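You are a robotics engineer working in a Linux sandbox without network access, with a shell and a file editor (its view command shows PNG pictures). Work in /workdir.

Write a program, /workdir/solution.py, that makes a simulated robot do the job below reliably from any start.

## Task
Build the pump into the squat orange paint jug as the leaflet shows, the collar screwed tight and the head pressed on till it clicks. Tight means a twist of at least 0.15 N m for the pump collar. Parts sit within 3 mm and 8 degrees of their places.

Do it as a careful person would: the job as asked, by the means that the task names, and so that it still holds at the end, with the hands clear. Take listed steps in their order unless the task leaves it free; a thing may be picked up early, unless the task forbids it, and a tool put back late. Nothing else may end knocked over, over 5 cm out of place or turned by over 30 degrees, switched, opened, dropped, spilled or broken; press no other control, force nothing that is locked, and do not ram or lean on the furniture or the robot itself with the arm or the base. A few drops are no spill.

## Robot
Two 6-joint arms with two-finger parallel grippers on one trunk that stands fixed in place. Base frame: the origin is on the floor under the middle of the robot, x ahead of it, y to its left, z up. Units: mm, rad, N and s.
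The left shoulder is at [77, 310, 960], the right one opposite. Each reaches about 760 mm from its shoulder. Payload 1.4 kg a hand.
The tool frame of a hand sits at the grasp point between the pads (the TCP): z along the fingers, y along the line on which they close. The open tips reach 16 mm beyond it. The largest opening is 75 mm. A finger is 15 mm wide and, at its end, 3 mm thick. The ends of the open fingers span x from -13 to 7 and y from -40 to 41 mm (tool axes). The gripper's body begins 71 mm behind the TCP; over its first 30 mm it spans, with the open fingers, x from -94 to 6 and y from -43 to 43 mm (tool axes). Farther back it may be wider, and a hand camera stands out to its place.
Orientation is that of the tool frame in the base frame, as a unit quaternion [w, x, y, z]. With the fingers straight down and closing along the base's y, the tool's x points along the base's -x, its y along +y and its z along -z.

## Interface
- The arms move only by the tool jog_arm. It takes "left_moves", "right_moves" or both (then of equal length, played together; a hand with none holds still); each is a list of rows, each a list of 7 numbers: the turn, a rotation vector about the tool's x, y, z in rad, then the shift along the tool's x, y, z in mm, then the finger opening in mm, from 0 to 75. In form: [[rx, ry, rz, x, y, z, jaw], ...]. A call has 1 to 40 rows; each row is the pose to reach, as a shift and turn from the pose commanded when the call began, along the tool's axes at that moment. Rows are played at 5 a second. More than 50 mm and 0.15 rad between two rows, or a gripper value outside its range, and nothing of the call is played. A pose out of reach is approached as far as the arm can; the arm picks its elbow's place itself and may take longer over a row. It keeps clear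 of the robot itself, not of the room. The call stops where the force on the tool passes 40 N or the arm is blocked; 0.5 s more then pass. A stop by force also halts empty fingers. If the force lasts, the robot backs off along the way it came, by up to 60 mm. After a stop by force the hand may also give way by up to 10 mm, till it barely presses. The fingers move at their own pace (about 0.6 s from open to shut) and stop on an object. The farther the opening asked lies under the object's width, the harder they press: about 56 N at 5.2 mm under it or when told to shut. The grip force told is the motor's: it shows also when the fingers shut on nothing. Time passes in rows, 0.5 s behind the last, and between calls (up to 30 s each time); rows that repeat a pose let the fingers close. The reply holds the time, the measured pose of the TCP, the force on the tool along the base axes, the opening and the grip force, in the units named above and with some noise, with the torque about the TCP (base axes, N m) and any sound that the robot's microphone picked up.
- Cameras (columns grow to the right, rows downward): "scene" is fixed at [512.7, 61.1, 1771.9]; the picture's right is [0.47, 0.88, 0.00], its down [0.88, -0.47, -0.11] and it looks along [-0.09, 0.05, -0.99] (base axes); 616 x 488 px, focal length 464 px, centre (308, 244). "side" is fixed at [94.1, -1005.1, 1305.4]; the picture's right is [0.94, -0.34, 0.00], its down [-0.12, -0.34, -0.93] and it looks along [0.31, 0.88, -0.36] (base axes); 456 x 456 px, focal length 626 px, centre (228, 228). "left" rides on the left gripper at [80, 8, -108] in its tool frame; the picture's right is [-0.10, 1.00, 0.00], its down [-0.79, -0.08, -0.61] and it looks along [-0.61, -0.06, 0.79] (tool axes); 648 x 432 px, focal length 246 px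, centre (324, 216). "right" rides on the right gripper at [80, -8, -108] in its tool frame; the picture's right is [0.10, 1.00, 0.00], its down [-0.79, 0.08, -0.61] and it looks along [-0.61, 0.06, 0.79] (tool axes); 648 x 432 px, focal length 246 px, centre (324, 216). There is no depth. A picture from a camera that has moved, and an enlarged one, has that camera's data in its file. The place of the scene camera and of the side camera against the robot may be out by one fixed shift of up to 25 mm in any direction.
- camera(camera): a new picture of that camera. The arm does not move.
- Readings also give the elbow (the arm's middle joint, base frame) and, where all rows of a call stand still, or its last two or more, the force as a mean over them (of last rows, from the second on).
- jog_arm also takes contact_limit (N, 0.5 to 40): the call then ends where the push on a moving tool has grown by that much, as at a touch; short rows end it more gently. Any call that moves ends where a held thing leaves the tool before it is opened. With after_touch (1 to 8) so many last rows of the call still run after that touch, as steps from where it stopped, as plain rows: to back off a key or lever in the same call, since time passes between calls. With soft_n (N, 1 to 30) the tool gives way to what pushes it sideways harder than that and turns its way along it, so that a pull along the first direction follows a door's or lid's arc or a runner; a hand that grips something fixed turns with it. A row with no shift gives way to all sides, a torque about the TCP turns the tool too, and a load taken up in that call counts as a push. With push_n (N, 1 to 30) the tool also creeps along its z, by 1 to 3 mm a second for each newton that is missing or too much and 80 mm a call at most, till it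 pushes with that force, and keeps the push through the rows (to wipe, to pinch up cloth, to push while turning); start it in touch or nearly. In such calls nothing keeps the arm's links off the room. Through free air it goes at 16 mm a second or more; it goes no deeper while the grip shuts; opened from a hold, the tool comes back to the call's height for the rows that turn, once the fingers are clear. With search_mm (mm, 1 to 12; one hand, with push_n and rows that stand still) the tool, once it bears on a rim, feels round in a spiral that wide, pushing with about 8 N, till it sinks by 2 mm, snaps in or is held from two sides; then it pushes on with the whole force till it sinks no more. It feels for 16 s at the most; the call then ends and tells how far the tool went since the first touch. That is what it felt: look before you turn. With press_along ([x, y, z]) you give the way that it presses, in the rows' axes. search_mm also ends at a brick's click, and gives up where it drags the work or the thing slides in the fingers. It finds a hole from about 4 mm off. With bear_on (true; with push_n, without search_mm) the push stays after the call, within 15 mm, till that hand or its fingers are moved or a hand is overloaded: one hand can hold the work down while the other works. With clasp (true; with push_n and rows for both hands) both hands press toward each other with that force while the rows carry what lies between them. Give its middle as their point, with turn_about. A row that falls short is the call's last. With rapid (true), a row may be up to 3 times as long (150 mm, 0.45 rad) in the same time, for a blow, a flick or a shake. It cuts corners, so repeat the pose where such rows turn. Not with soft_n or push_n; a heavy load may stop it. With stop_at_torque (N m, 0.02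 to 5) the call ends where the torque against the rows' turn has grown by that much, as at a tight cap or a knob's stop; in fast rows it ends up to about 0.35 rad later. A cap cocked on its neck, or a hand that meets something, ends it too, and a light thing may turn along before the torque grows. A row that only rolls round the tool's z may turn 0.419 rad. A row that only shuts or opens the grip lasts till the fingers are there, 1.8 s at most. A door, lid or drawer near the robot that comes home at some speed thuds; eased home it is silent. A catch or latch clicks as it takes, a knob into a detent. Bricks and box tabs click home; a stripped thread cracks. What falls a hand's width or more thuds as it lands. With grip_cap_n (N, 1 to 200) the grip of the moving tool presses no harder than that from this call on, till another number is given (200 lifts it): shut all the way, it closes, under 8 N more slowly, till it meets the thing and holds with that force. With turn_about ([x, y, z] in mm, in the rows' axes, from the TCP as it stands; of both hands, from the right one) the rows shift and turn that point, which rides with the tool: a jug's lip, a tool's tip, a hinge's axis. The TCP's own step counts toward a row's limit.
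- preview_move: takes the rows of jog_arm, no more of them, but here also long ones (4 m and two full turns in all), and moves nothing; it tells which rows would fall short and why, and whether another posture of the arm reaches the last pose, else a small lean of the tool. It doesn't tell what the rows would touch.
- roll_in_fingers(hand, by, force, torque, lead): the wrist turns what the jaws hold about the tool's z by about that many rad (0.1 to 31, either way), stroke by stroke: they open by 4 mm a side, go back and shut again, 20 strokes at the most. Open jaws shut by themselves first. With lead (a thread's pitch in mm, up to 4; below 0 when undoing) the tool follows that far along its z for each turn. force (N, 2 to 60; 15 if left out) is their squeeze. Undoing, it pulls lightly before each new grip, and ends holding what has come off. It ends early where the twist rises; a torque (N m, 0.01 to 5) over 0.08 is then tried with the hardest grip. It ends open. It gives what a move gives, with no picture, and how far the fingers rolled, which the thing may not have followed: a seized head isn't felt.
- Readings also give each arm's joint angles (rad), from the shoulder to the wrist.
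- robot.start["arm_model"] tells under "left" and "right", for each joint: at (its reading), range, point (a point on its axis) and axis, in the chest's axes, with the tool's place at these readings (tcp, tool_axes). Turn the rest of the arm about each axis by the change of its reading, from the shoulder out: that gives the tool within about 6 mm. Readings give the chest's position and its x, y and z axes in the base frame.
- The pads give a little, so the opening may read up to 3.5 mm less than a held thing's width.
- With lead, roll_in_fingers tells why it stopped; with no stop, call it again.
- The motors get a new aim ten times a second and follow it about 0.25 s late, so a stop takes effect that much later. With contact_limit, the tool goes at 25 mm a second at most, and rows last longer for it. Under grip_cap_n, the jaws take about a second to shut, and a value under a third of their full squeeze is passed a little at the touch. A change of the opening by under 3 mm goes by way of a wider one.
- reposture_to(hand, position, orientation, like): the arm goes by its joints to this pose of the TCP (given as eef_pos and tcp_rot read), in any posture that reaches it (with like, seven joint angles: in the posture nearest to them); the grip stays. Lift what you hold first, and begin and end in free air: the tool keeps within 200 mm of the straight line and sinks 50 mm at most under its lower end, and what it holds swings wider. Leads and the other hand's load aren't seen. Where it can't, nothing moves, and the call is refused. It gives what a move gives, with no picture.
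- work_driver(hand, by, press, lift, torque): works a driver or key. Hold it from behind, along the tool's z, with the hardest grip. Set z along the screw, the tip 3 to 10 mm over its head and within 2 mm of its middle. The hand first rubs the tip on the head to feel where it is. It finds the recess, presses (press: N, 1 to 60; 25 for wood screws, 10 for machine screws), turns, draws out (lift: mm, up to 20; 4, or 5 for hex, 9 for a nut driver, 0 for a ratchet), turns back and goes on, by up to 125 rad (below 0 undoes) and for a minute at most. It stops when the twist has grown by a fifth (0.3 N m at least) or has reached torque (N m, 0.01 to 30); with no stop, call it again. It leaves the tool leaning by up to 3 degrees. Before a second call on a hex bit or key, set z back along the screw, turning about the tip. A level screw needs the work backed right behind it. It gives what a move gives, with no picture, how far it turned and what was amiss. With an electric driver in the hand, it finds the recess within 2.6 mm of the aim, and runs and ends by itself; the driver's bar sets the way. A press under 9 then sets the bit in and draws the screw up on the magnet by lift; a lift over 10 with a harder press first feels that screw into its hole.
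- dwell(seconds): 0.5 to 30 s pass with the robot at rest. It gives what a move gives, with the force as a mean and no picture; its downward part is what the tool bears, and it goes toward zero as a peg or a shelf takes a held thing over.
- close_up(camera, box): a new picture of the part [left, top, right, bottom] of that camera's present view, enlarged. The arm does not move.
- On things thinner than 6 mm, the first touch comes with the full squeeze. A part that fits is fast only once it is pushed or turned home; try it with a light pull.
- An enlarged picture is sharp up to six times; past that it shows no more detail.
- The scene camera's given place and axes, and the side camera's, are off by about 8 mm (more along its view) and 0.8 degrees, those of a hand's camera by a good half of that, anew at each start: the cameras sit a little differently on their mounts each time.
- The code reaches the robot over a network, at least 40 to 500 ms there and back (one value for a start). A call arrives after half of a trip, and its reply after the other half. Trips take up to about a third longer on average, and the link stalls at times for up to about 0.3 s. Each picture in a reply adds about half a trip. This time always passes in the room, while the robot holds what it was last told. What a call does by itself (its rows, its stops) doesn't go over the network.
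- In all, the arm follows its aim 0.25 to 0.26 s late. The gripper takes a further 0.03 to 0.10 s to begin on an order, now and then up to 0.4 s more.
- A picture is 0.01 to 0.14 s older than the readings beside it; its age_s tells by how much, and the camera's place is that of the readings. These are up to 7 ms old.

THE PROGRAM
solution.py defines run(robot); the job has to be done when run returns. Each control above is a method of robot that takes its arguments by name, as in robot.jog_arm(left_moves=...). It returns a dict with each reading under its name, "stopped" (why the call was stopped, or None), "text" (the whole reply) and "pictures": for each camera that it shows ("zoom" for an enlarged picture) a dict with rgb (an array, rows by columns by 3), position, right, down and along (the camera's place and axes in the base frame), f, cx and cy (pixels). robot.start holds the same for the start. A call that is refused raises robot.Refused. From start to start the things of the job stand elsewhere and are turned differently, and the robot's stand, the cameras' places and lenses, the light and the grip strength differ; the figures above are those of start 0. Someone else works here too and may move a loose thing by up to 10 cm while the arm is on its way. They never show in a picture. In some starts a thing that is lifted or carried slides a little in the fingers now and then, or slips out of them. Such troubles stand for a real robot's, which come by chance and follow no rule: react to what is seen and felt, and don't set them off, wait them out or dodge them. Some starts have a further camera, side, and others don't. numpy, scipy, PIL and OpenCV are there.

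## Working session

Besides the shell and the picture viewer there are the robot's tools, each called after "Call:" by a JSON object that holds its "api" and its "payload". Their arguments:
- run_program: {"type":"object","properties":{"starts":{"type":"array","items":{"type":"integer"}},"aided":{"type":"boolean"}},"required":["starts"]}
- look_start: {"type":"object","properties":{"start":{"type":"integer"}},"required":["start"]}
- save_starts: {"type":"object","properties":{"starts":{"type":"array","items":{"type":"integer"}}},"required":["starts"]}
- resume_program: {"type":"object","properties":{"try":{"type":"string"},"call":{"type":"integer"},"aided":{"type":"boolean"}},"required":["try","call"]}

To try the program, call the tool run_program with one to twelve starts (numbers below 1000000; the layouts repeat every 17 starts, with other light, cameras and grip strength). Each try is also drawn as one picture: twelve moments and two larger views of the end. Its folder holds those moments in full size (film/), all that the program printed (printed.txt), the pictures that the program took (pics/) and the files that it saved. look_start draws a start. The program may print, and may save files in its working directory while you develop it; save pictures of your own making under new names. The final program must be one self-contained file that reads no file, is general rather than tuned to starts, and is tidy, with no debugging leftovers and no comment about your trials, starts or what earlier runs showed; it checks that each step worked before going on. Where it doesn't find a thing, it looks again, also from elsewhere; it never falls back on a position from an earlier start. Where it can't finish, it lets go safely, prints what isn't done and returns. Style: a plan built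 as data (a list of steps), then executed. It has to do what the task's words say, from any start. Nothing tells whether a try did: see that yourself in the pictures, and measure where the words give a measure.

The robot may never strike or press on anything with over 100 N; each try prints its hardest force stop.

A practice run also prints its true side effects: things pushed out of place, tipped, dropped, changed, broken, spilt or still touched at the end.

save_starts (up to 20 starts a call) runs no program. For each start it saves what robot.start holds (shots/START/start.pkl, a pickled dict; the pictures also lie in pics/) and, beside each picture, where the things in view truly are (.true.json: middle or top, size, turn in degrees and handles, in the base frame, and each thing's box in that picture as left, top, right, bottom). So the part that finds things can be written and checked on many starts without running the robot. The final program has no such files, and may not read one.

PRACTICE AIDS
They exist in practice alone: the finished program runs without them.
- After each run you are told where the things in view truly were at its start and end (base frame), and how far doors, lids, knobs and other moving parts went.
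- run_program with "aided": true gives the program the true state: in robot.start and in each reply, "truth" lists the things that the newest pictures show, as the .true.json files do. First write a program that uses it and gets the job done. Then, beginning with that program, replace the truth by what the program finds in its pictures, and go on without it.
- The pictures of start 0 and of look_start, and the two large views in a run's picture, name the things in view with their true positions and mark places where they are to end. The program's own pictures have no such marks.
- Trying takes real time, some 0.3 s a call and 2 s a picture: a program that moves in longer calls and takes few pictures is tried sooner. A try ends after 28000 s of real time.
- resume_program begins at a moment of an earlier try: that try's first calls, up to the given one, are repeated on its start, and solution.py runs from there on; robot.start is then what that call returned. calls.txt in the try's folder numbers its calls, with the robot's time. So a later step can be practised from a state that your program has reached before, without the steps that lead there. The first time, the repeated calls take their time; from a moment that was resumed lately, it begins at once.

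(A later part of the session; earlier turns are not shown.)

View /workdir/v/m.png

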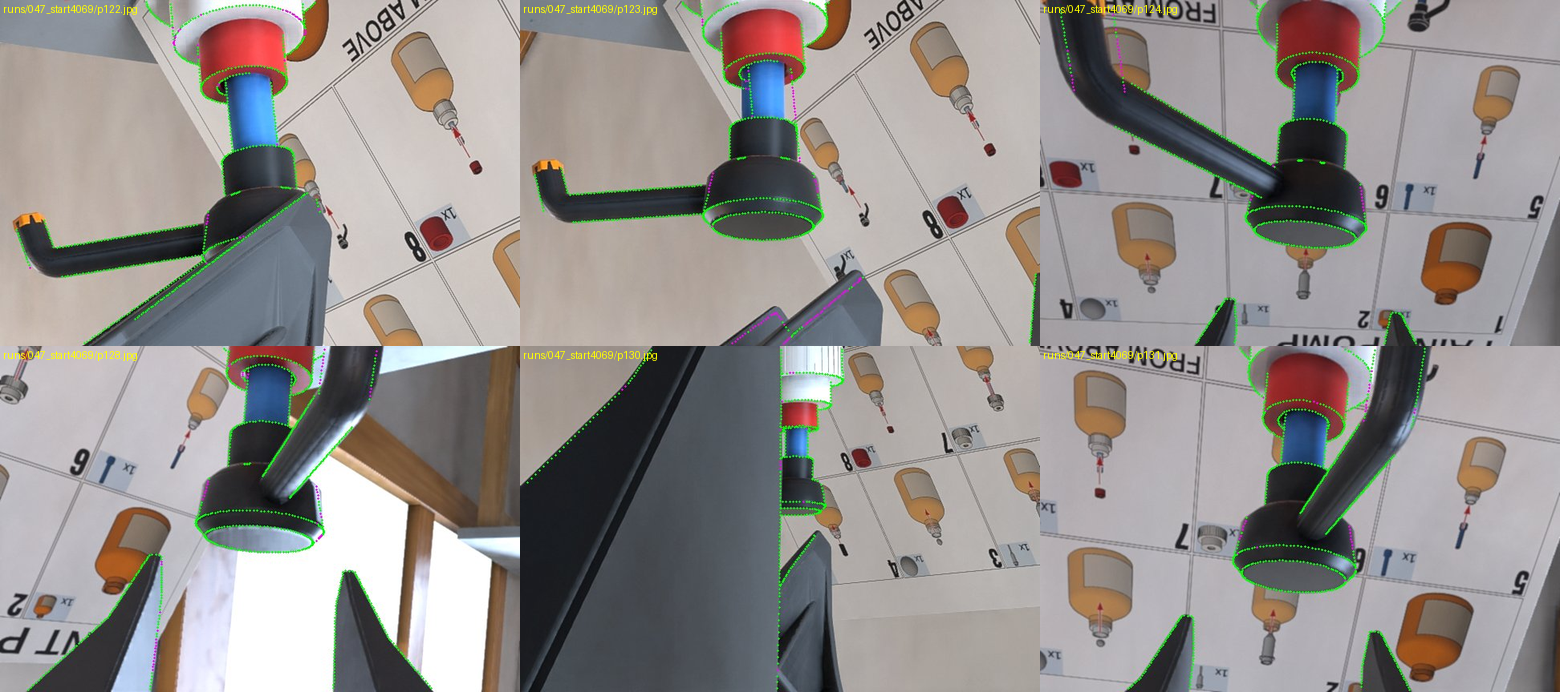

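```bash
cd /workdir && cp pump.py pump_047.py && cp -r src src_old6 && ls && wc -l src/*.py && cat stub.py && cat build.py
```

```text
__pycache__
build.py
calib.py
cams.pkl
core.py
dev.py
dev2.py
dry.py
dv.py
ed.py
ends.py
exp_parts.py
grips.py
kerr_2.pkl
kin.py
mont.py
p.pkl
p2.pkl
pf.pkl
pics
pump.py
pump_031.py
pump_032.py
pump_034.py
pump_036.py
pump_043.py
pump_047.py
refit.py
replay.py
runs
scan.py
shapes0.py
shots
slides.py
solution.py
src
src_old1
src_old2
src_old3
src_old4
src_old5
src_old6
start0
stub.py
summ.py
t1.py
t10.py
t11.py
t12.py
t13.py
t14.py
t15.py
t16.py
t17.py
t18.py
t19.py
t2.py
t20.py
t21.py
t22.py
t23.py
t24.py
t25.py
t26.py
t27.py
t28.py
t29.py
t3.py
t30.py
t31.py
t32.py
t33.py
t34.py
t35.py
t36.py
t37.py
t4.py
t5.py
t6.py
t7.py
t8.py
t9.py
v
   304 src/a_geom.py
    86 src/b_parts.py
   294 src/c_sight.py
   230 src/d_arm.py
   343 src/e_shop.py
   193 src/f_find.py
   631 src/g_job.py
  2081 total
import sys; sys.path.insert(0,'/workdir')
from dev import *
def run(robot):
    J=Dev(robot); go(J)
import glob
open('/workdir/pump.py','w').write('\n\n'.join(open(f).read() for f in sorted(glob.glob('/workdir/src/*.py'))))
```

```bash
cd /workdir && cat src/g_job.py
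```

```text
# ---------------------------------------------------------------- the job

@dataclass
class Gate:
    """A narrow place on a part's way in (mm)."""

    name: str           # the thing that the part meets,
    mouth: float        # at this height of that thing
    own: float          # and this height of its own
    within: float       # how well it has to be centred


@dataclass
class Part:
    """How a part is handled (mm, N). Heights are those above its own foot, or of its foot in the jug."""

    name: str
    width: float        # across the grip
    height: float
    grip: float         # height of the pads
    squeeze: float
    gates: tuple
    release: float      # height in the jug at which it is let go
    seat: float         # height at which it rests,
    slack: float        # give or take; None where it is out of sight


BARREL = Part("barrel", 26.4, 137.2, 136, 30,
              (Gate("jug", NECK_TOP, 0, 3), Gate("jug", NECK_TOP, 52, 4), Gate("jug", NECK_TOP, 63, 1)), 14, 12.1, 1.5)
BALL = Part("ball", 14, 14, 12.5, 15, (Gate("barrel", 137.2, 0, 1.5),), 150.5, 74, None)
SPRING = Part("spring", 18.6, 33.2, 32, 15, (Gate("barrel", 137.2, 0, 1),), 130.5, 91, None)
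PISTON = Part("piston", 11.8, 70.2, 62, 25, (Gate("barrel", 137.2, 0, 0.9),), 126.5, 125.2, 2.5)
COLLAR = Part("collar", 48.2, 32.1, 12.5, 40,
              (Gate("piston", 70.2, 0, 3), Gate("piston", 70.2, 27, 1), Gate("jug", NECK_TOP, 0, 0.8)), 126.5, 128, 7)
RING = Part("ring", 22.7, 13, 10.5, 20, (Gate("piston", 70.2, 0, 0.9),), 156, 153.6, 2)
HEAD = Part("head", 32.6, 27.9, 23, 200, (Gate("piston", 70.2, 0, 0.8),), 183.3, 183.8, 2.5)
PARTS = {part.name: part for part in (BARREL, BALL, SPRING, PISTON, COLLAR, RING, HEAD)}

HOVER = 4.0
COLLAR_HOME, COLLAR_PITCH, TIGHT = 121.9, 4.0, 0.15
TRIES = 6
SPINS = np.radians(np.arange(0, 360, 10))
LEANS = np.radians(np.arange(20, 86, 5))


def grip_pose(part, spin, lean):
    """The tool's pose in the part's frame."""
    return pose(UP * part.grip, leaning(spin, lean)) @ pose(-PAD)


def spout_in_the_way(part, spins):
    return (np.abs(wrap(spins - np.pi / 2)) > np.radians(46)) & (part is HEAD)


def turned(T, centre, angle):
    """A pose turned about the upright through a point."""
    return upright(*centre, angle) @ pose(-centre) @ T


class Handler(Finder):
    """Taking parts up, carrying them to the jug and turning them there."""

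    # ------------------------------------------------------------ choosing

    def rate(self, arm, tool_sets, opening, ignore):
        """A cost for each set of poses that the tool has to take: low for easy reach and much room."""
        tool_sets = np.asarray(tool_sets)
        postures, margins = arm.solve(tool_sets)
        postures, margins = postures.reshape(len(tool_sets), -1, 6), margins.reshape(len(tool_sets), -1).min(1)
        bend = np.abs(postures[..., 4] - np.pi / 2).max(1)
        stretch = np.maximum(1.1 - postures[..., 2].min(1), 0)
        cost = np.where(margins > 0.07, 15 * np.maximum(0.2 - margins, 0) + 0.5 * bend + 12 * stretch ** 2, np.inf)
        fine = np.isfinite(cost)
        if fine.any():
            gaps = self.room(arm, postures[fine], opening, ignore).reshape(fine.sum(), -1).min(1)
            cost[fine] += np.where(gaps > 0.5, 2 * np.maximum(1 - gaps / 12, 0), np.inf)
        return cost

    def column(self, part, grip):
        """The tool's highest and lowest pose over the jug."""
        top = self.hover(part.gates[0]) + 18
        return [pose(self.jug.point(z)) @ grip for z in (top, part.release)]

    def rate_putting(self, part, arm, grips):
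        return self.rate(arm, [self.column(part, grip) for grip in grips], part.width + 8,
                         [self.things[part.name]] + self.family(self.jug))

    def lift_of(self, part):
        """How far a part has to rise to be clear of what it stands in."""
        thing = self.things[part.name]
        if self.jug in thing.chain():
            return self.column(part, np.eye(4))[0][2, 3] - thing.point()[2]
        return 100.0 if part is BARREL else 40.0

    def choose_grip(self, part):
        """The arm and its grip on the part that suit both ends of the move, even if the part tips in the fingers."""
        thing, lift = self.things[part.name], self.lift_of(part)
        best = (np.inf,)
        for arm in self.arms:
            grip_sets = [np.array([grip_pose(part, spin, lean) for spin in SPINS]) for lean in LEANS]
            putting = np.array([self.rate_putting(part, arm, grips).min() for grips in grip_sets])
            for k in np.flatnonzero(np.isfinite(putting)):
                taking = self.rate(arm, [[raised(thing.world() @ grip, z) for z in (0, lift)] for grip in grip_sets[k]],
                                   part.width + 14, self.family(self.jug if self.jug in thing.chain() else thing))
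                taking[spout_in_the_way(part, SPINS)] = np.inf
                tipped = np.pad(putting, 3, constant_values=np.inf)[k:k + 7].clip(0, 7).mean()
                across = max(-arm.sign * thing.point()[1], 0)
                cost = taking.min() + (putting[k] + tipped) / 2 + 2 * abs(LEANS[k] - 0.75) + across / 200
                if cost < best[0]:
                    best = (cost, arm, grip_sets[k][taking.argmin()])
        if not np.isfinite(best[0]):
            raise Trouble("no hand can take the %s to the jug" % part.name)
        return best[1:]

    def choose_spin(self, part, arm):
        """The turn with which the held part is best put in, or None if it cannot be held upright over the jug."""
        spins = SPINS + yaw_of(self.label.world()) * (part is HEAD)
        costs = self.rate_putting(part, arm, [upright(0, 0, 0, spin) @ inv(arm.held.T) for spin in spins])
        costs += 0.7 * np.abs(wrap(SPINS)) * (part is HEAD)
        return spins[costs.argmin()] if np.isfinite(costs.min()) else None

    def choose_stroke(self, part, angle):
        """The arm and grip that can turn a part on the jug by the most of an angle, and how far that is."""
        thing, step = self.things[part.name], np.radians(5)
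        spins = np.arange(72) * step * np.sign(angle)
        steps = min(int(abs(angle) / step) + 1, 36)
        best = (np.inf,)
        for arm in self.arms:
            for lean in np.radians(np.arange(35, 70, 5)):
                grips = np.array([grip_pose(part, spin, lean) for spin in spins])
                costs = self.rate(arm, [[thing.world() @ grip] for grip in grips], 75, self.family(self.jug))
                worst = np.maximum.accumulate([np.roll(costs, -k) for k in range(steps + 1)])
                worst[worst > 1.7] = np.inf
                worst[:, spout_in_the_way(part, spins)] = np.inf
                worst += 3 * step * (steps - np.arange(steps + 1))[:, None] + abs(lean - 0.8)
                length, first = np.unravel_index(worst.argmin(), worst.shape)
                if length and worst[length, first] < best[0]:
                    best = (worst[length, first], arm, grips[first], np.clip(angle, -length * step, length * step))
        if not np.isfinite(best[0]):
            raise Trouble("no hand can turn the %s" % part.name)
        return best[1:]

    # ------------------------------------------------------------ the idle hand

    def watch(self, arm, focus, keep_off):
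        """Puts the idle hand's camera where it sees the focus from across the working hand's line of sight."""
        sight = focus - (keep_off[0] @ self.other(arm).camera.T)[:3, 3]
        options = []
        for bearing in arm.bearing(focus) + np.radians(np.arange(-70, 71, 10)):
            for distance in (220, 260, 300, 350):
                for lean in np.radians((35, 45)):
                    axes = leaning(bearing, lean)
                    eye = focus - distance * rot(UP * bearing) @ [np.cos(0.35), 0, -np.sin(0.35)]
                    across = abs(np.sin(bearing - np.arctan2(sight[1], sight[0])))
                    options.append((pose(eye - axes @ arm.camera.T[:3, 3], axes), distance / 150 - 4 * across))
        tools = np.array([T for T, _ in options])
        costs = self.rate(arm, tools[:, None], 75, ()) + [cost for _, cost in options]
        arm.jaw, fine = 75.0, np.flatnonzero(np.isfinite(costs))
        if len(fine):
            gaps = self.apart(arm, arm.solve(tools[fine])[0], self.other(arm).solve(keep_off)[0])
            costs[fine[gaps < 10]] = np.inf
        if np.isfinite(costs.min()):
            self.travel(arm, tools[costs.argmin()])
        else:
            self.park(arm)

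    def make_way(self, arm, keep_off):
        """Parks the idle hand if it is near the poses that the working hand is to take."""
        postures = arm.solve(keep_off)[0]
        if self.apart(arm, np.r_[postures, np.linspace(arm.posture(), postures[0], 6)]).min() < 20:
            self.park(self.other(arm))

    # ------------------------------------------------------------ taking hold

    def reach_for(self, part, arm, grip):
        """Brings the open fingers round a part, looking at it on the way down."""
        thing = self.things[part.name]
        clear = part.height - part.grip + 14.5
        arm.jaw = min(75.0, part.width + 30)
        self.make_way(arm, [raised(thing.world() @ grip, z) for z in (50, 0, self.lift_of(part))])
        before = thing.point()
        self.travel(arm, raised(thing.world() @ grip, clear + 30))
        self.look_round(arm, thing)
        if np.linalg.norm(thing.point() - before) > 15:
            raise Trouble("the %s has been moved" % part.name)
        arm.jaw = min(75.0, part.width + 14)
        for height, within, radius in ((clear, 2, 45), (5, 1.5, 35)):
            self.settle(arm, raised(thing.world() @ grip, height), within, 2.5)
            self.look(arm, thing.point(part.grip), max(radius, part.width), thing)
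        self.settle(arm, thing.world() @ grip, 1.0, 1.0)

    def grasp(self, part, arm):
        self.jaws(arm, 0, grip_cap_n=part.squeeze)
        if abs(arm.width - part.width + 1) > 3:
            raise Trouble("the fingers closed to %.1f mm on the %s" % (arm.width, part.name))

    def take_hold(self, part, arm, grip):
        """Grips a part, and grips anew if the hand has risen or sunk while the fingers shut."""
        thing = self.things[part.name]
        self.reach_for(part, arm, grip)
        self.grasp(part, arm)
        for _ in range(2):
            if abs(apply(arm.tool.world(), PAD)[2] - thing.point(part.grip)[2]) < max(part.height / 10, 1.5):
                break
            self.open_fingers(part, arm)
            self.unsettle(thing, 1)
            self.look(arm, thing.point(part.grip), max(35, part.width), thing)
            self.settle(arm, thing.world() @ grip, 1.0, 1.0)
            self.grasp(part, arm)
        self.homes.setdefault(thing, (thing.parent, thing.T))
        T = inv(arm.tool.world()) @ thing.world()
        T[:3, :3] = swing(T[:3, 2], unit(T[:3, 2] * [1, 0, 1])) @ T[:3, :3]
        T[:3, 3] += apply(inv(arm.tool.world()), thing.point(part.grip)) * [1, 0, 1] - apply(T, UP * part.grip)
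        self.belief.place(thing, arm.tool, T, [0] * 6)
        self.loosen_hold(thing, [1.2, 0.3, 1.2, 0.5, 1.5, 0.5])
        arm.held, arm.hold_width = thing, arm.width

    def pick(self, part):
        """Returns the arm that holds the part. If its holder comes along, both are set down again."""
        thing = self.things[part.name]
        for arm in self.arms:
            if arm.held is thing:
                return arm
        arm, grip = self.choose_grip(part)
        holder, place, lift = thing.parent, thing.T, self.lift_of(part)
        self.take_hold(part, arm, grip)
        hold = arm.tool.world()
        stop = self.bear(arm, between(hold, raised(hold, lift), 6), 0)
        risen, before = arm.tool.point()[2] - hold[2, 3], self.belief.copy()
        report = self.look(arm, thing.point(part.grip - min(part.height / 3, 20)), 40, thing)
        if stop or risen < lift - 15 or misfits(report, [holder], samples=150):
            self.belief.restore(before)
            self.set_down(part, arm, raised(arm.tool.world(), -risen), holder, place)
            self.missing = self.standing()
            raise Trouble("the %s does not come free" % part.name)
        return arm

    # ------------------------------------------------------------ putting in

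    def height_in_jug(self, thing):
        return thing.point()[2] - self.jug.point()[2]

    def mouth(self, gate):
        return self.things[gate.name].point(gate.mouth)

    def hover(self, gate):
        """The height in the jug at which a part is centred for a gate."""
        return (self.mouth(gate) - self.jug.point())[2] - gate.own + HOVER

    def over(self, arm, gate, height, spin):
        """The tool's pose that holds its part upright over a gate, with its foot at a height in the jug."""
        return upright(*self.mouth(gate)[:2], self.jug.point(height)[2], spin) @ inv(arm.held.T)

    def line_up(self, part, arm, gate, spin):
        """Puts the held part where a dip takes it into a gate's middle, looking from two sides after each move."""
        met, held = self.things[gate.name], arm.held
        for _ in range(8):
            tip = apply(held.T, UP * gate.own)
            way = arm.point_rates(arm.q, tip)[:3, 1]
            slant = way / way[2] - UP
            goal = pose(slant * (HOVER + 1)) @ self.over(arm, gate, self.hover(gate), spin)
            self.settle(arm, goal, 0.7 * gate.within, 2.0, tip)
            for viewer in (self.other(arm), arm):
                self.look(viewer, self.mouth(gate) + UP * (3 - gate.own / 3 * (part is COLLAR)), 32, held, met)
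            off = held.point(gate.own) - self.mouth(gate)
            if np.linalg.norm((off - slant * (off[2] + 1))[:2]) < gate.within:
                return
        raise Trouble("the %s could not be centred" % part.name)

    def offer(self, part):
        """Takes a part to the jug, with the other hand watching. Returns the arm and the part's turn."""
        arm = self.pick(part)
        watcher, spin = self.other(arm), self.choose_spin(part, arm)
        if spin is None:
            self.put_back(arm)
            raise Trouble("the %s has tipped in the fingers" % part.name)
        column = self.column(part, upright(0, 0, 0, spin) @ inv(arm.held.T))
        met, mouth = self.things[part.gates[0].name], self.mouth(part.gates[0])
        self.make_way(arm, column)
        self.travel(arm, column[0])
        if misfits(self.look(arm, None, None, arm.held, self.jug), self.family(self.jug)):
            raise Lost([self.jug])
        self.watch(watcher, mouth, column)
        self.look_round(watcher, self.jug)
        if np.linalg.norm(self.mouth(part.gates[0]) - mouth) > 15:
            raise Trouble("the jug has been moved")
        self.look(watcher, mouth + UP * min(part.height / 2 + 10, 55), max(part.height / 2 + 10, 50), arm.held, met)
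        return arm, spin

    def lift_off(self, arm, gate, height):
        """Takes a part off an edge on which it has caught, and allows for what the touch has shifted."""
< truncated lines 292-314 >
...height_in_jug(held)
            depth = min(height - part.release, 14)
            if depth < 3.5:
                return
            self.bear(arm, between(arm.tool.world(), self.over(arm, gate, height - depth, spin), 5), 0)
            if self.height_in_jug(held) > height - 0.45 * depth:
                if depth < 9:
                    return
                snag = replace(gate, own=self.mouth(gate)[2] - held.point()[2])
                self.lift_off(arm, snag, HOVER + 3)
                self.enter(part, arm, snag, spin)
        raise Trouble("the %s sticks on its way down" % part.name)

    def put_back(self, arm):
        """Sets what a hand holds down where it was taken from."""
        thing, watcher = arm.held, self.other(arm)
        if thing is None:
            return
        part, (parent, T) = PARTS[thing.name], self.homes[thing]
        lift = self.lift_of(part)

        def over_home(height):
            return raised(parent.world() @ T @ inv(thing.T), height)

        column = [over_home(lift), over_home(0)]
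        self.make_way(arm, column)
        self.travel(arm, column[0])
        self.look(arm, None, None, thing)
        self.watch(watcher, thing.point(), column)
        self.look(watcher, None, None, thing)
        for _ in range(3):
            for viewer in (watcher, arm):
                self.look(viewer, thing.point(), 50, thing)
            self.settle(arm, over_home(lift - 22), 0.7, 2.0, thing.T[:3, 3])
        self.dip(arm, 12)
        self.set_down(part, arm, over_home(0), parent, T)

    def set_down(self, part, arm, tool, holder, place):
        """Lowers a part into its place on a holder, and takes the strain off the hand before letting go."""
        self.bear(arm, between(arm.tool.world(), tool, 5), 0)
        self.bear(arm, [arm.tool.world()] * 2, 0)
        self.let_go(part, arm, holder)
        self.belief.place(self.things[part.name], holder, place, [1.5, 1.5, 1, 1, 1, 3 * (part is HEAD)])

    def open_fingers(self, part, arm):
        """Opens the fingers round a part. Where a rim hems their tips in, they are eased and raised out of it."""
        for _ in range(3):
            self.jaws(arm, part.width + 14)
            if arm.width > arm.jaw - 4:
                return
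            self.jaws(arm, part.width - 1)
            self.dip(arm, -6)
        raise Trouble("the fingers cannot open round the %s" % part.name)

    def let_go(self, part, arm, parent):
        """Opens the fingers, takes the hand up and away, and allows for what the touch has shifted."""
        thing = self.things[part.name]
        arm.held = None
        self.belief.place(thing, parent, inv(parent.world()) @ thing.world(), [1, 1, 2, 1, 1, 3 * (part is HEAD)])
        self.open_fingers(part, arm)
        self.slide(arm, raised(arm.tool.world(), part.height - part.grip + 30))
        for member in self.family(self.base_of(thing)):
            self.unsettle(member, 0.5 if member.parent is self.table else 1.5)

    def suppose(self, part, height, doubt):
        """Takes a part to be in the jug at a height, give or take a doubt in mm."""
        thing, neck = self.things[part.name], pose(UP * (NECK_TOP - height))
        T = upright(0, 0, height, yaw_of(inv(self.jug.world()) @ thing.world()))
        self.belief.place(thing, self.jug, T, [0.6, 0.6, 0.2, 0.5, 0.5, 3 * (part is HEAD)], neck)
        self.belief.loosen(thing, doubt * np.array([0, 0, 1, 0.4, 0.4, 0]), neck)

    def seat(self, part):
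        """Checks that a part which was let go has come to rest in its place."""
        thing = self.things[part.name]
        focus = thing.point(part.grip)
        viewers = sorted(self.arms, key=lambda arm: -np.linalg.norm(arm.tool.point() - focus))
        if part.slack is None:
            before = self.belief.copy()
            seen = thing.shown and self.confirm(thing, viewers[0].camera, focus, 40)
            if seen and self.height_in_jug(thing) > part.release - 6:
                raise Trouble("the %s is stuck in the barrel's mouth" % part.name)
            self.belief.restore(before)
            self.suppose(part, part.seat, 0)
            thing.shown = False
            self.look(viewers[0], self.jug.point(NECK_TOP), 40, self.things["barrel"])
            return
        self.suppose(part, part.seat, 1 + part.slack / 2)
        counts = []
        for camera in self.viewpoints([arm.camera for arm in viewers]):
            counts.append(self.fit(self.picture(camera, thing.point(part.height - 15), 48), [thing])[thing][0])
            if len(counts) > 1 and sum(counts) > 100:
                break
        else:
            raise Lost([thing])
        if abs(self.height_in_jug(thing) - part.seat) > part.slack:
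            raise Trouble("the %s rests %.1f mm off its seat" % (part.name, self.height_in_jug(thing) - part.seat))

    def turn(self, arm, thing, angle, push):
        """Turns the gripped thing about its upright while pushing it down."""
        hold = arm.tool.world()
        angles = np.r_[0, 0, angle * eased(abs(angle) / 0.06)]
        pushes = np.minimum(np.arange(1, len(angles) + 1) / 2, 1) * push
        stop = self.bear(arm, [turned(hold, thing.point(), a) for a in angles], pushes)
        if stop:
            raise Trouble("the hand was stopped while turning the %s: %s" % (thing.name, stop))

    def ease(self, arm, opening):
        """Takes the push off a hand and opens it."""
        self.bear(arm, [arm.tool.world()] * 3, [3, 1.5, 0])
        self.jaws(arm, opening)

    def back_off(self, arm):
        """Takes a hand, with what it holds, straight up out of the work."""
        if not arm.held and arm.jaw == 0:
            self.jaws(arm, arm.width + 14)
        tools = [raised(arm.tool.world(), z) for z in range(0, 170, 10)]
        postures, margins = arm.solve(tools, arm.q)
        free = (self.room(arm, postures) > 15) | (np.roll(margins, -1) < 0) | (np.arange(len(tools)) == len(tools) - 1)
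        if free.argmax():
            self.bear(arm, between(tools[0], tools[free.argmax()], 6), 0)


class Job(Handler):
    """The steps of the plan. Each may be begun again after trouble."""

    def survey(self):
        for arm in self.arms:
            self.park(arm)
        names = ("jug", "board", "collar", "ring", "block")
        self.find([self.things[name] for name in names])
        for arm in self.arms:
            self.look(arm, np.mean([self.things[name].point(40) for name in names], 0), 200, self.jug)

    def insert(self, part):
        if self.things[part.name].parent is self.jug:
            with suppress(Trouble):
                return self.seat(part)
        arm, spin = self.offer(part)
        for gate in part.gates:
            self.enter(part, arm, gate, spin)
        self.lower(part, arm, spin)
        self.let_go(part, arm, self.jug)
        self.seat(part)

    def screw(self, part):
        """Turns the collar stroke by stroke till it is all but home."""
        collar = self.things[part.name]
        arm, grip, sweep = self.choose_stroke(part, -2.0)
        self.park(self.other(arm))
        self.reach_for(part, arm, grip)
        for _ in range(16):
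            above = self.height_in_jug(collar) - COLLAR_HOME
            angle = np.clip(0.3 - above * 2 * np.pi / COLLAR_PITCH, sweep, -0.2)
            self.grasp(part, arm)
            self.turn(arm, collar, angle, 6)
            self.ease(arm, 75)
            self.suppose(part, COLLAR_HOME + above, 1.5 + 2 * (above > 6))
            self.unsettle(self.jug, 1)
            self.look(arm, collar.point(15), 45, collar)
            if self.height_in_jug(collar) < COLLAR_HOME + 0.5:
                return self.slide(arm, raised(arm.tool.world(), 45))
            way_back = angle * (1 - eased(-angle / 0.08))
            self.drive(arm, self.postures(arm, [turned(collar.world() @ grip, collar.point(), a) for a in way_back]))
            self.look(arm, collar.point(15), 45, collar)
            self.settle(arm, collar.world() @ grip, 1.2, 2)
        raise Trouble("the collar does not run home")

    def tighten(self, part):
        """Twists the collar in short pulls while pressing the jug on the table, till the jug has to turn with it.

        A bare jug gives way at about 0.1 N m; each newton of push adds 0.014 N m to that.
        """
        collar = self.things[part.name]
        arm, grip, sweep = self.choose_stroke(part, -1.0)
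        watcher = self.other(arm)
        self.park(watcher)
        yaw = self.find_label(watcher)
        self.reach_for(part, arm, grip)
        self.grasp(part, arm)
        hold, dragged = arm.tool.world(), 0.0
        shares = np.r_[np.zeros(5), np.linspace(0, 1, 8), np.ones(6)]
        pushes = np.r_[np.linspace(6, 18, 5), np.full(10, 18), np.linspace(15, 7, 4)]
        for pull in range(max(round(-sweep / 0.2), 2)):
            self.bear(arm, [turned(hold, collar.point(), -0.2 * (pull + share)) for share in shares], pushes)
            twist, before, yaw = arm.torque[2], yaw, self.find_label(watcher)
            slip = np.degrees(wrap(before - yaw))
            dragged += slip * (slip > 5)
            if dragged and (twist > TIGHT or dragged > 14):
                break
        self.ease(arm, 75)
        self.suppose(part, COLLAR_HOME, 1)
        self.unsettle(self.jug, 1.5)
        self.look(arm, collar.point(15), 45, collar)
        self.slide(arm, raised(arm.tool.world(), 45))
        if not dragged or self.height_in_jug(collar) > COLLAR_HOME + 1:
            raise Trouble("the collar is not tight")

    def press(self, part):
        """Pushes the head on with a little more force each time till it clicks. The push eases within the same call."""
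        head = self.things[part.name]
        if not self.clicked:
            arm, spin = self.offer(part)
            self.line_up(part, arm, part.gates[0], spin)
            self.dip(arm, self.height_in_jug(head) - self.hover(part.gates[0]) + HOVER + 4)
            self.heard = ""
            for push in (9, 14, 19, 24):
                start, depth = arm.tool.world(), self.height_in_jug(head) - part.release
                tools = [raised(start, -depth * share) for share in np.linspace(0, 2, 21).clip(0, 1)]
                self.bear(arm, tools, push * (1 - np.abs(np.linspace(-1, 1, 21))))
                self.clicked = "snap" in self.heard or "click" in self.heard
                if self.clicked:
                    break
                self.unsettle(head, 1)
                self.unsettle(self.things["piston"], 1.5)
                self.look(self.other(arm), head.point(5), 45, head)
                if self.height_in_jug(head) > part.release + 9:
                    raise Trouble("the head has not found the stem")
            else:
                raise Trouble("the head has not clicked")
            self.let_go(part, arm, self.jug)
        self.seat(part)

    def aim(self, part):
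        """Turns the head till its spout is over the middle of the label."""
        head = self.things[part.name]
        for within in np.radians((2, 2, 2.5, 3, 3.5, 4)):
            angle = wrap(self.find_label(self.arms[0]) - yaw_of(head.world()))
            if abs(angle) < within:
                return
            arm, grip, angle = self.choose_stroke(part, angle + np.sign(angle) * 0.025)
            self.make_way(arm, [turned(head.world() @ grip, head.point(), a) for a in (0, angle)])
            self.reach_for(part, arm, grip)
            self.grasp(part, arm)
            hold = arm.tool.world()
            self.turn(arm, head, angle, 1)
            head.T = head.T @ upright(0, 0, 0, wrap(yaw_of(arm.tool.world()) - yaw_of(hold)))
            self.let_go(part, arm, self.jug)
            self.seat(part)
        raise Trouble("the spout does not stay over the label")

    def withdraw(self):
        for arm in self.arms:
            self.back_off(arm)
            self.park(arm)

    def retrieve(self, part):
        """Looks for a part in the jug or on its holder, and then all over the table."""
        thing = self.things[part.name]
        over_jug = np.hypot(*(thing.point() - self.jug.point())[:2]) < 8
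        if over_jug and part.slack is None:
            return self.suppose(part, part.seat, 0)
        if over_jug or part.name in HOLDERS:
            for camera in self.viewpoints([arm.camera for arm in self.arms], 1):
                before = self.belief.copy()
                if over_jug:
                    self.suppose(part, part.seat + 6 * (part is HEAD), 5)
                else:
                    self.shelve(part.name)
                    self.unsettle(thing, 4)
                if self.confirm(thing, camera, thing.point(part.grip - 10), 50):
                    return
                self.belief.restore(before)
        self.find([thing])

    def recover(self, trouble):
        """Frees the hands and finds what has gone astray."""
        self.missing += [thing for thing in getattr(trouble, "things", ()) if thing not in self.missing]
        for arm in self.arms:
            self.back_off(arm)
        for thing in list(self.missing):
            base = self.base_of(thing)
            if not thing.shown and thing.name in PARTS:
                self.retrieve(PARTS[thing.name])
            elif base.parent is self.table:
                self.find([base])
            self.missing.remove(thing)

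    def attempt(self, step, *arguments):
        """Carries out a step, beginning it anew after trouble. Returns the last trouble if it cannot be done."""
        trouble = None
        for _ in range(TRIES):
            try:
                if trouble:
                    self.recover(trouble)
                step(self, *arguments)
                return None
            except (Trouble, self.robot.Refused, np.linalg.LinAlgError) as error:
                trouble = error
        return trouble


PLAN = [
    ("find the things", Job.survey),
    ("put the barrel into the jug", Job.insert, BARREL),
    ("put the ball into the barrel", Job.insert, BALL),
    ("put the spring on the ball", Job.insert, SPRING),
    ("put the piston on the spring", Job.insert, PISTON),
    ("set the collar on the jug's neck", Job.insert, COLLAR),
    ("screw the collar down", Job.screw, COLLAR),
    ("tighten the collar", Job.tighten, COLLAR),
    ("put the dose ring on the stem", Job.insert, RING),
    ("press the head on till it clicks", Job.press, HEAD),
    ("turn the spout over the label", Job.aim, HEAD),
    ("take the hands clear", Job.withdraw),
]


def run(robot):
    job = Job(robot)
    for index, (_, step, *arguments) in enumerate(PLAN):
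        trouble = job.attempt(step, *arguments)
        if trouble:
            for arm in job.arms:
                job.attempt(Job.put_back, arm)
            job.attempt(Job.withdraw)
            print("Stopped because %s. Not done: %s." % (trouble, "; ".join(title for title, *_ in PLAN[index:])))
            return
    print("The pump is built into the jug.")
```

```bash
cd /workdir && cat dev.py && cat dev2.py && cat t37.py && cat summ.py
```

```text
# development wrapper: logging, overlays, truth
import sys,pickle,time,os,traceback
sys.path.insert(0,'/workdir')
import pump
from pump import *
from PIL import Image
np.set_printoptions(precision=1,suppress=True,linewidth=170)
def tilt_of(T): return np.arccos(np.clip(T[2,2],-1,1))
_take=Arm.take
def take(s,reply): _take(s,reply); s.force=np.array(reply[s.side+'_contact_force'])
Arm.take=take
LOG=None
def log(*a):
    global LOG
    if LOG is None: LOG=open('dev.log','w')
    print(*a,file=LOG,flush=True)
def say(*a): log(*a); print(*a)
def overlay(B,view,frames):
    im=np.clip(view.rgb*1.2,0,255).astype(np.uint8).copy()
    s=B.match(view,frames,1.0)
    if s is not None:
        _,met=B.weigh(s,np.zeros(len(s['owner'])),1.0)
        for (u,v),m in zip(s['pixels'],met):
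            cv2.circle(im,(int(round(u)),int(round(v))),1,(0,255,0) if m>.4 else (255,0,255),-1)
    return im
def short(n): return n.split()[-1]
class Spy:
    def __init__(s,r): s.r=r; s.start=r.start; s.Refused=r.Refused; s.n=0; s.truth={}; s.note(r.start); s.t=0
    def note(s,rep):
        for t in rep.get('truth') or []: s.truth[short(t['name'])]=t
    def __getattr__(s,k):
        f=getattr(s.r,k)
        def g(**kw):
            rep=f(**kw); s.n+=1; s.note(rep); s.last=rep; s.t=rep.get('t',s.t)
            keys=('t:','left_','right_','chest','left joints','right joints')
            extra=[l for l in rep['text'].split('\n') if l and not l.startswith(keys)]
            if k not in('camera','close_up') and (extra or rep['stopped']): log('  #%d EVENT'%s.n,k,extra)
            return rep
        return g
class Dev(Job):
    npic=0; verbose=False
    def __init__(s,robot): s.seen={}; super().__init__(Spy(robot))
    def drive(s,arm,postures,**o):
        goal=arm.forward(postures[-1]); p0=arm.tool.point(); r=super().drive(arm,postures,**o)
        log('  #%d drive'%s.robot.n,arm.side[0],len(postures),'asked',goal[:3,3]-p0,'err',arm.tool.point()-goal[:3,3],'F',arm.force,'w',arm.width,'q3 %.1f'%arm.q[2])
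        return r
    def bear(s,arm,tools,pushes,*a,**o):
        goal=tools[-1]; p0=arm.tool.point(); r=super().bear(arm,tools,pushes,*a,**o)
        log('  #%d bear'%s.robot.n,arm.side[0],len(tools),'push %.0f'%np.max(pushes),'asked',goal[:3,3]-p0,'err',arm.tool.point()-goal[:3,3],'F',arm.force,'T10',arm.torque*10,'w',arm.width)
        return r
    def jaws(s,arm,opening,**o):
        super().jaws(arm,opening,**o); log('  #%d jaws'%s.robot.n,arm.side[0],opening,'->',arm.width,'F',arm.force,'grip',s.robot.last[arm.side+'_grip_force'])
    def slip(s,arm,step):
        q=arm.q; super().slip(arm,step)
        if s.verbose: log('     slip',step*1e3,'got',(arm.q-q)*1e3,'c,h',arm.friction.mean[:12]*1e3)
    def settle(s,arm,goal,level=1.0,height=2.0,point=PAD,**k):
        n=s.robot.n; m=apply(arm.tool.world(),point)-apply(goal,point); r=super().settle(arm,goal,level,height,point,**k)
        log('  #%d settle'%s.robot.n,arm.side[0],r,'calls',s.robot.n-n,'from',m,'left',apply(arm.tool.world(),point)-apply(goal,point),'tol %.1f'%level,height); return r
    def pack(s):
        fr=s.belief.frames; c=s.belief.copy()
        return [(T,fr.index(p) if p else None,sh) for T,p,sh,_ in c[0]],c[1].astype(np.float64)
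    def take_in(s,view):
        t=time.process_time(); before=[x.tool.world() for x in s.arms]; c=s.pack(); hb=[x.held.T if x.held else None for x in s.arms]
        rep=super().take_in(view); s.check_truth()
        frames=[f for f in s.belief.frames if f.present() and f.solids]
        name='p%03d'%s.npic; s.npic+=1
        Image.fromarray(overlay(s.belief,view,frames)).save(name+'.jpg',quality=85)
        ok,png=cv2.imencode('.jpg',view.rgb.astype(np.uint8),[cv2.IMWRITE_JPEG_QUALITY,97,cv2.IMWRITE_JPEG_SAMPLING_FACTOR,cv2.IMWRITE_JPEG_SAMPLING_FACTOR_444])
        pickle.dump(dict(rests=[f.rest for f in s.belief.frames],jpg=png,f=view.f,centre=view.centre,cam=view.camera.name,copy=c,after=s.pack(),truth=dict(s.robot.truth)),open(name+'.pkl','wb'))
        held=['held %s'%(twist_of(inv(pose(PAD))@x.held.T@inv(b)@pose(PAD))*[1,1,1,57,57,57]) for x,b in zip(s.arms,hb) if x.held]
        log(name,'#%d'%s.robot.n,view.camera.name,'f%d'%view.f,'%.1fs'%(time.process_time()-t),'dtool',*[(x.tool.world()[:3,3]-b[:3,3]) for x,b in zip(s.arms,before) if x.side==view.camera.name],*held,' '.join('%s:%d/%.2f'%(k.name.replace(' finger','F'),n,sh) for k,(n,sh) in rep.items() if n>5))
        return rep
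    def spot(s,thing,tones):
        r=super().spot(thing,tones); log('SPOT',thing.name,tones.view.camera.name,r,thing.point(),'yaw %.0f'%np.degrees(yaw_of(thing.world())),s.robot.truth.get(thing.name,{}).get('centre')); return r
    def find_label(s,arm):
        if s.other(arm).jaw==0: log('PULL Tz %.2f slip 0'%s.other(arm).torque[2])
        r=super().find_label(arm); log('LABEL %.1f'%np.degrees(r),'sd %.2f'%np.degrees(s.belief.cover[s.label.slot,s.label.slot][5,5]**.5),s.robot.truth.get('jug',{}).get('yaw')); return r
    def choose_grip(s,part):
        arm,grip=super().choose_grip(part); T=s.things[part.name].world()@grip
        log('GRIP',part.name,arm.side,'lean %.0f yaw %.0f'%(np.degrees(np.arccos(-grip[2,2])),np.degrees(np.arctan2(T[1,2],T[0,2])))); return arm,grip
    def choose_stroke(s,part,angle):
        arm,grip,a=super().choose_stroke(part,angle); T=s.things[part.name].world()@grip
        log('STROKE',part.name,arm.side,'lean %.0f yaw %.0f asked %.0f gets %.0f'%(np.degrees(np.arccos(-grip[2,2])),np.degrees(np.arctan2(T[1,2],T[0,2])),np.degrees(angle),np.degrees(a))); return arm,grip,a
    def dip(s,arm,depth):
        if not arm.held: log('FREE DIP',depth); return super().dip(arm,depth)
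        p=arm.held.point(); q=arm.q; z=s.height_in_jug(arm.held); super().dip(arm,depth)
        log('  #%d DIP'%s.robot.n,arm.held.name,'%.1f -%.1f -> %.1f'%(z,depth,s.height_in_jug(arm.held)),'moved',arm.held.point()-p,'dq',(arm.q-q)*1e3,'F',arm.force)
    def lift_off(s,arm,gate,h):
        log('CATCH',arm.held.name,gate.name,gate.own,'%.1f'%s.height_in_jug(arm.held)); super().lift_off(arm,gate,h)
    def line_up(s,part,arm,gate,spin):
        n=s.npic; super().line_up(part,arm,gate,spin); log('LINED',part.name,gate.own,'pics',s.npic-n,'off',(arm.held.point(gate.own)-s.mouth(gate)).round(2),'tilt %.1f'%np.degrees(tilt_of(arm.held.world())))
    def recover(s,e): say('TROUBLE call',s.robot.n,'pic',s.npic,repr(e)[:200]); super().recover(e)
    def check_truth(s):
        for k,t in s.robot.truth.items():
            c=np.array(t.get('centre',[0,0,0]),float); o=s.seen.get(k)
            if o is not None and np.linalg.norm(c-o)>12 and not (k in s.things and s.things[k].parent in [a.tool for a in s.arms]): log('  TRUTH moved',k,o,'->',c,'tilt',t.get('tilt'))
            s.seen[k]=c
    def state(s,name):
        th=s.things[name]; M=inv(s.things['jug'].world())@th.world(); t=s.robot.truth.get(name,{})
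        log('STATE',name,'world',th.point(),'in jug',M[:3,3],'tilt %.1f yaw %.0f'%(np.degrees(tilt_of(M)),np.degrees(yaw_of(th.world()))),'truth',t.get('centre'),t.get('tilt'),t.get('foot_top_z'),t.get('yaw'),'jug',s.robot.truth.get('jug',{}).get('centre'),s.robot.truth.get('jug',{}).get('yaw'))
    def save(s,tag):
        r=s.robot; s.robot=None; pickle.dump((s,r.n,r.start),open('state_%s.pkl'%tag,'wb')); s.robot=r; log('SAVED',tag,'at call',r.n)
    @staticmethod
    def load(path,robot):
        s,n,start=pickle.load(open('/workdir/runs/'+path,'rb')); s.robot=Spy(robot); s.robot.n=n; s.robot.start=start; s.robot.note(start); s.robot.note(robot.start); s.npic=0
        for f in s.things.values(): f.solids=list(SHAPES[f.name])
        if not hasattr(s,'missing'):
            s.missing=[]
            for f in s.belief.frames: f.rest=(f.T,np.array([.6,.6,.2,.5,.5,0]),None)
            for n,p in PARTS.items():
                f=s.things[n]
                if f.parent is s.jug: f.rest=(upright(0,0,p.seat if n!='collar' else f.T[2,3],yaw_of(f.T)),f.rest[1],pose(UP*(NECK_TOP-p.seat)))
        return s
def go(J,first=0,last=99):
    t0=time.time()
    for k,(title,step,*args) in list(enumerate(PLAN))[first:last+1]:
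        log('=====',k,title)
        e=J.attempt(step,*args)
        if e:
            say('GAVE UP at',title,repr(e))
            for arm in J.arms: J.attempt(Job.put_back,arm)
            say('withdrew',J.attempt(Job.withdraw)); return
        if args: J.state(args[0].name)
        J.save(str(k)); log('DONE',k,'call',J.robot.n,'t',J.robot.t,'real %.0f'%(time.time()-t0))
    say('finished: calls',J.robot.n,'t',J.robot.t,'real %.0f'%(time.time()-t0))
from dev import *
class Faulty(Dev):
    faults={}
    def due(s,kind,name):
        if name in s.faults.get(kind,()):
            s.faults[kind].remove(name); say('INJECT',kind,name,'call',s.robot.n); return True
    def choose_spin(s,part,arm):
        if s.due('back',part.name): return None
        if s.due('jug',part.name): s.jug.T=pose((35,45,0))@s.jug.T
        return super().choose_spin(part,arm)
    def choose_grip(s,part):
        if s.due('shift',part.name):
            b=s.base_of(s.things[part.name]); b.T=pose((-45,30,0))@b.T@upright(0,0,0,.2)
        return super().choose_grip(part)
    def drop(s,arm):
        w=arm.width; s.robot.jog_arm(**{arm.side+'_moves':[[0,0,0,0,0,0,w+9]]*3}); s.jaws(arm,0)
    def slide(s,arm,goal,*a):
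        if arm.held and goal[2,3]>arm.tool.point()[2]+30 and s.due('low',arm.held.name):
            super().slide(arm,raised(arm.tool.world(),18)); s.drop(arm)
        super().slide(arm,goal,*a)
    def offer(s,part):
        if part.name in s.faults.get('lifted',()):
            arm=s.pick(part); s.due('lifted',part.name); s.drop(arm)
        return super().offer(part)
    def line_up(s,part,arm,gate,spin):
        super().line_up(part,arm,gate,spin)
        if gate is part.gates[0] and s.due('over',part.name): s.drop(arm)
def start_no(): return int(os.getcwd().split('start')[-1])
class Deep(Dev):
    def lower(s,part,arm,spin):
        if part is BALL:
            for _ in range(3):
                d=s.height_in_jug(arm.held)-144
                if d>1.2: s.dip(arm,d)
        super().lower(part,arm,spin)

class Pinch(Dev):
    mode=None
    def reach_for(s,part,arm,grip):
        super().reach_for(part,arm,grip)
        if part is BALL and s.mode=='sink':
            s.mode=None; say('INJECT sink'); s.dip(arm,4.5)
    def pick(s,part):
        if part is BALL and s.mode=='pinch':
            s.mode=None; say('INJECT pinch'); BALL.grip=8.5
            try: return super().pick(part)
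            finally: BALL.grip=12.5
        return super().pick(part)
from replay import *
import sys
for run in sys.argv[1:]:
    fs=sorted(glob.glob('runs/%s/p*.pkl'%run))[-14:]
    print(run)
    for f in fs:
        J,v,d=load(f,True); out=[]
        for n,z in (('piston',70),('ring',6),('head',14)):
            M=inv(J.jug.world())@J.things[n].world(); out.append('%s %s tilt %s'%(n,apply(M,UP*z),np.degrees(M[:2,2])))
        print(f[-8:-4],d['cam'][0],*out)
import sys,glob,re
for r in sorted(glob.glob('/workdir/runs/%s*'%sys.argv[1])):
    try: L=open(r+'/dev.log').read().splitlines()
    except: continue
    c=[l.split()[1][:4]+':'+l.split()[-1] for l in L if l.startswith('CATCH')]
    t=[l[8:110] for l in L if l.startswith(('TROUBLE','GAVE'))]
    lined=[int(l.split()[4]) for l in L if l.startswith('LINED')]
    print(r.split('/')[-1],L[-1][:50],'| maxpics',max(lined or [0]),'| catches',' '.join(c))
    for x in t: print('     ',x)
```

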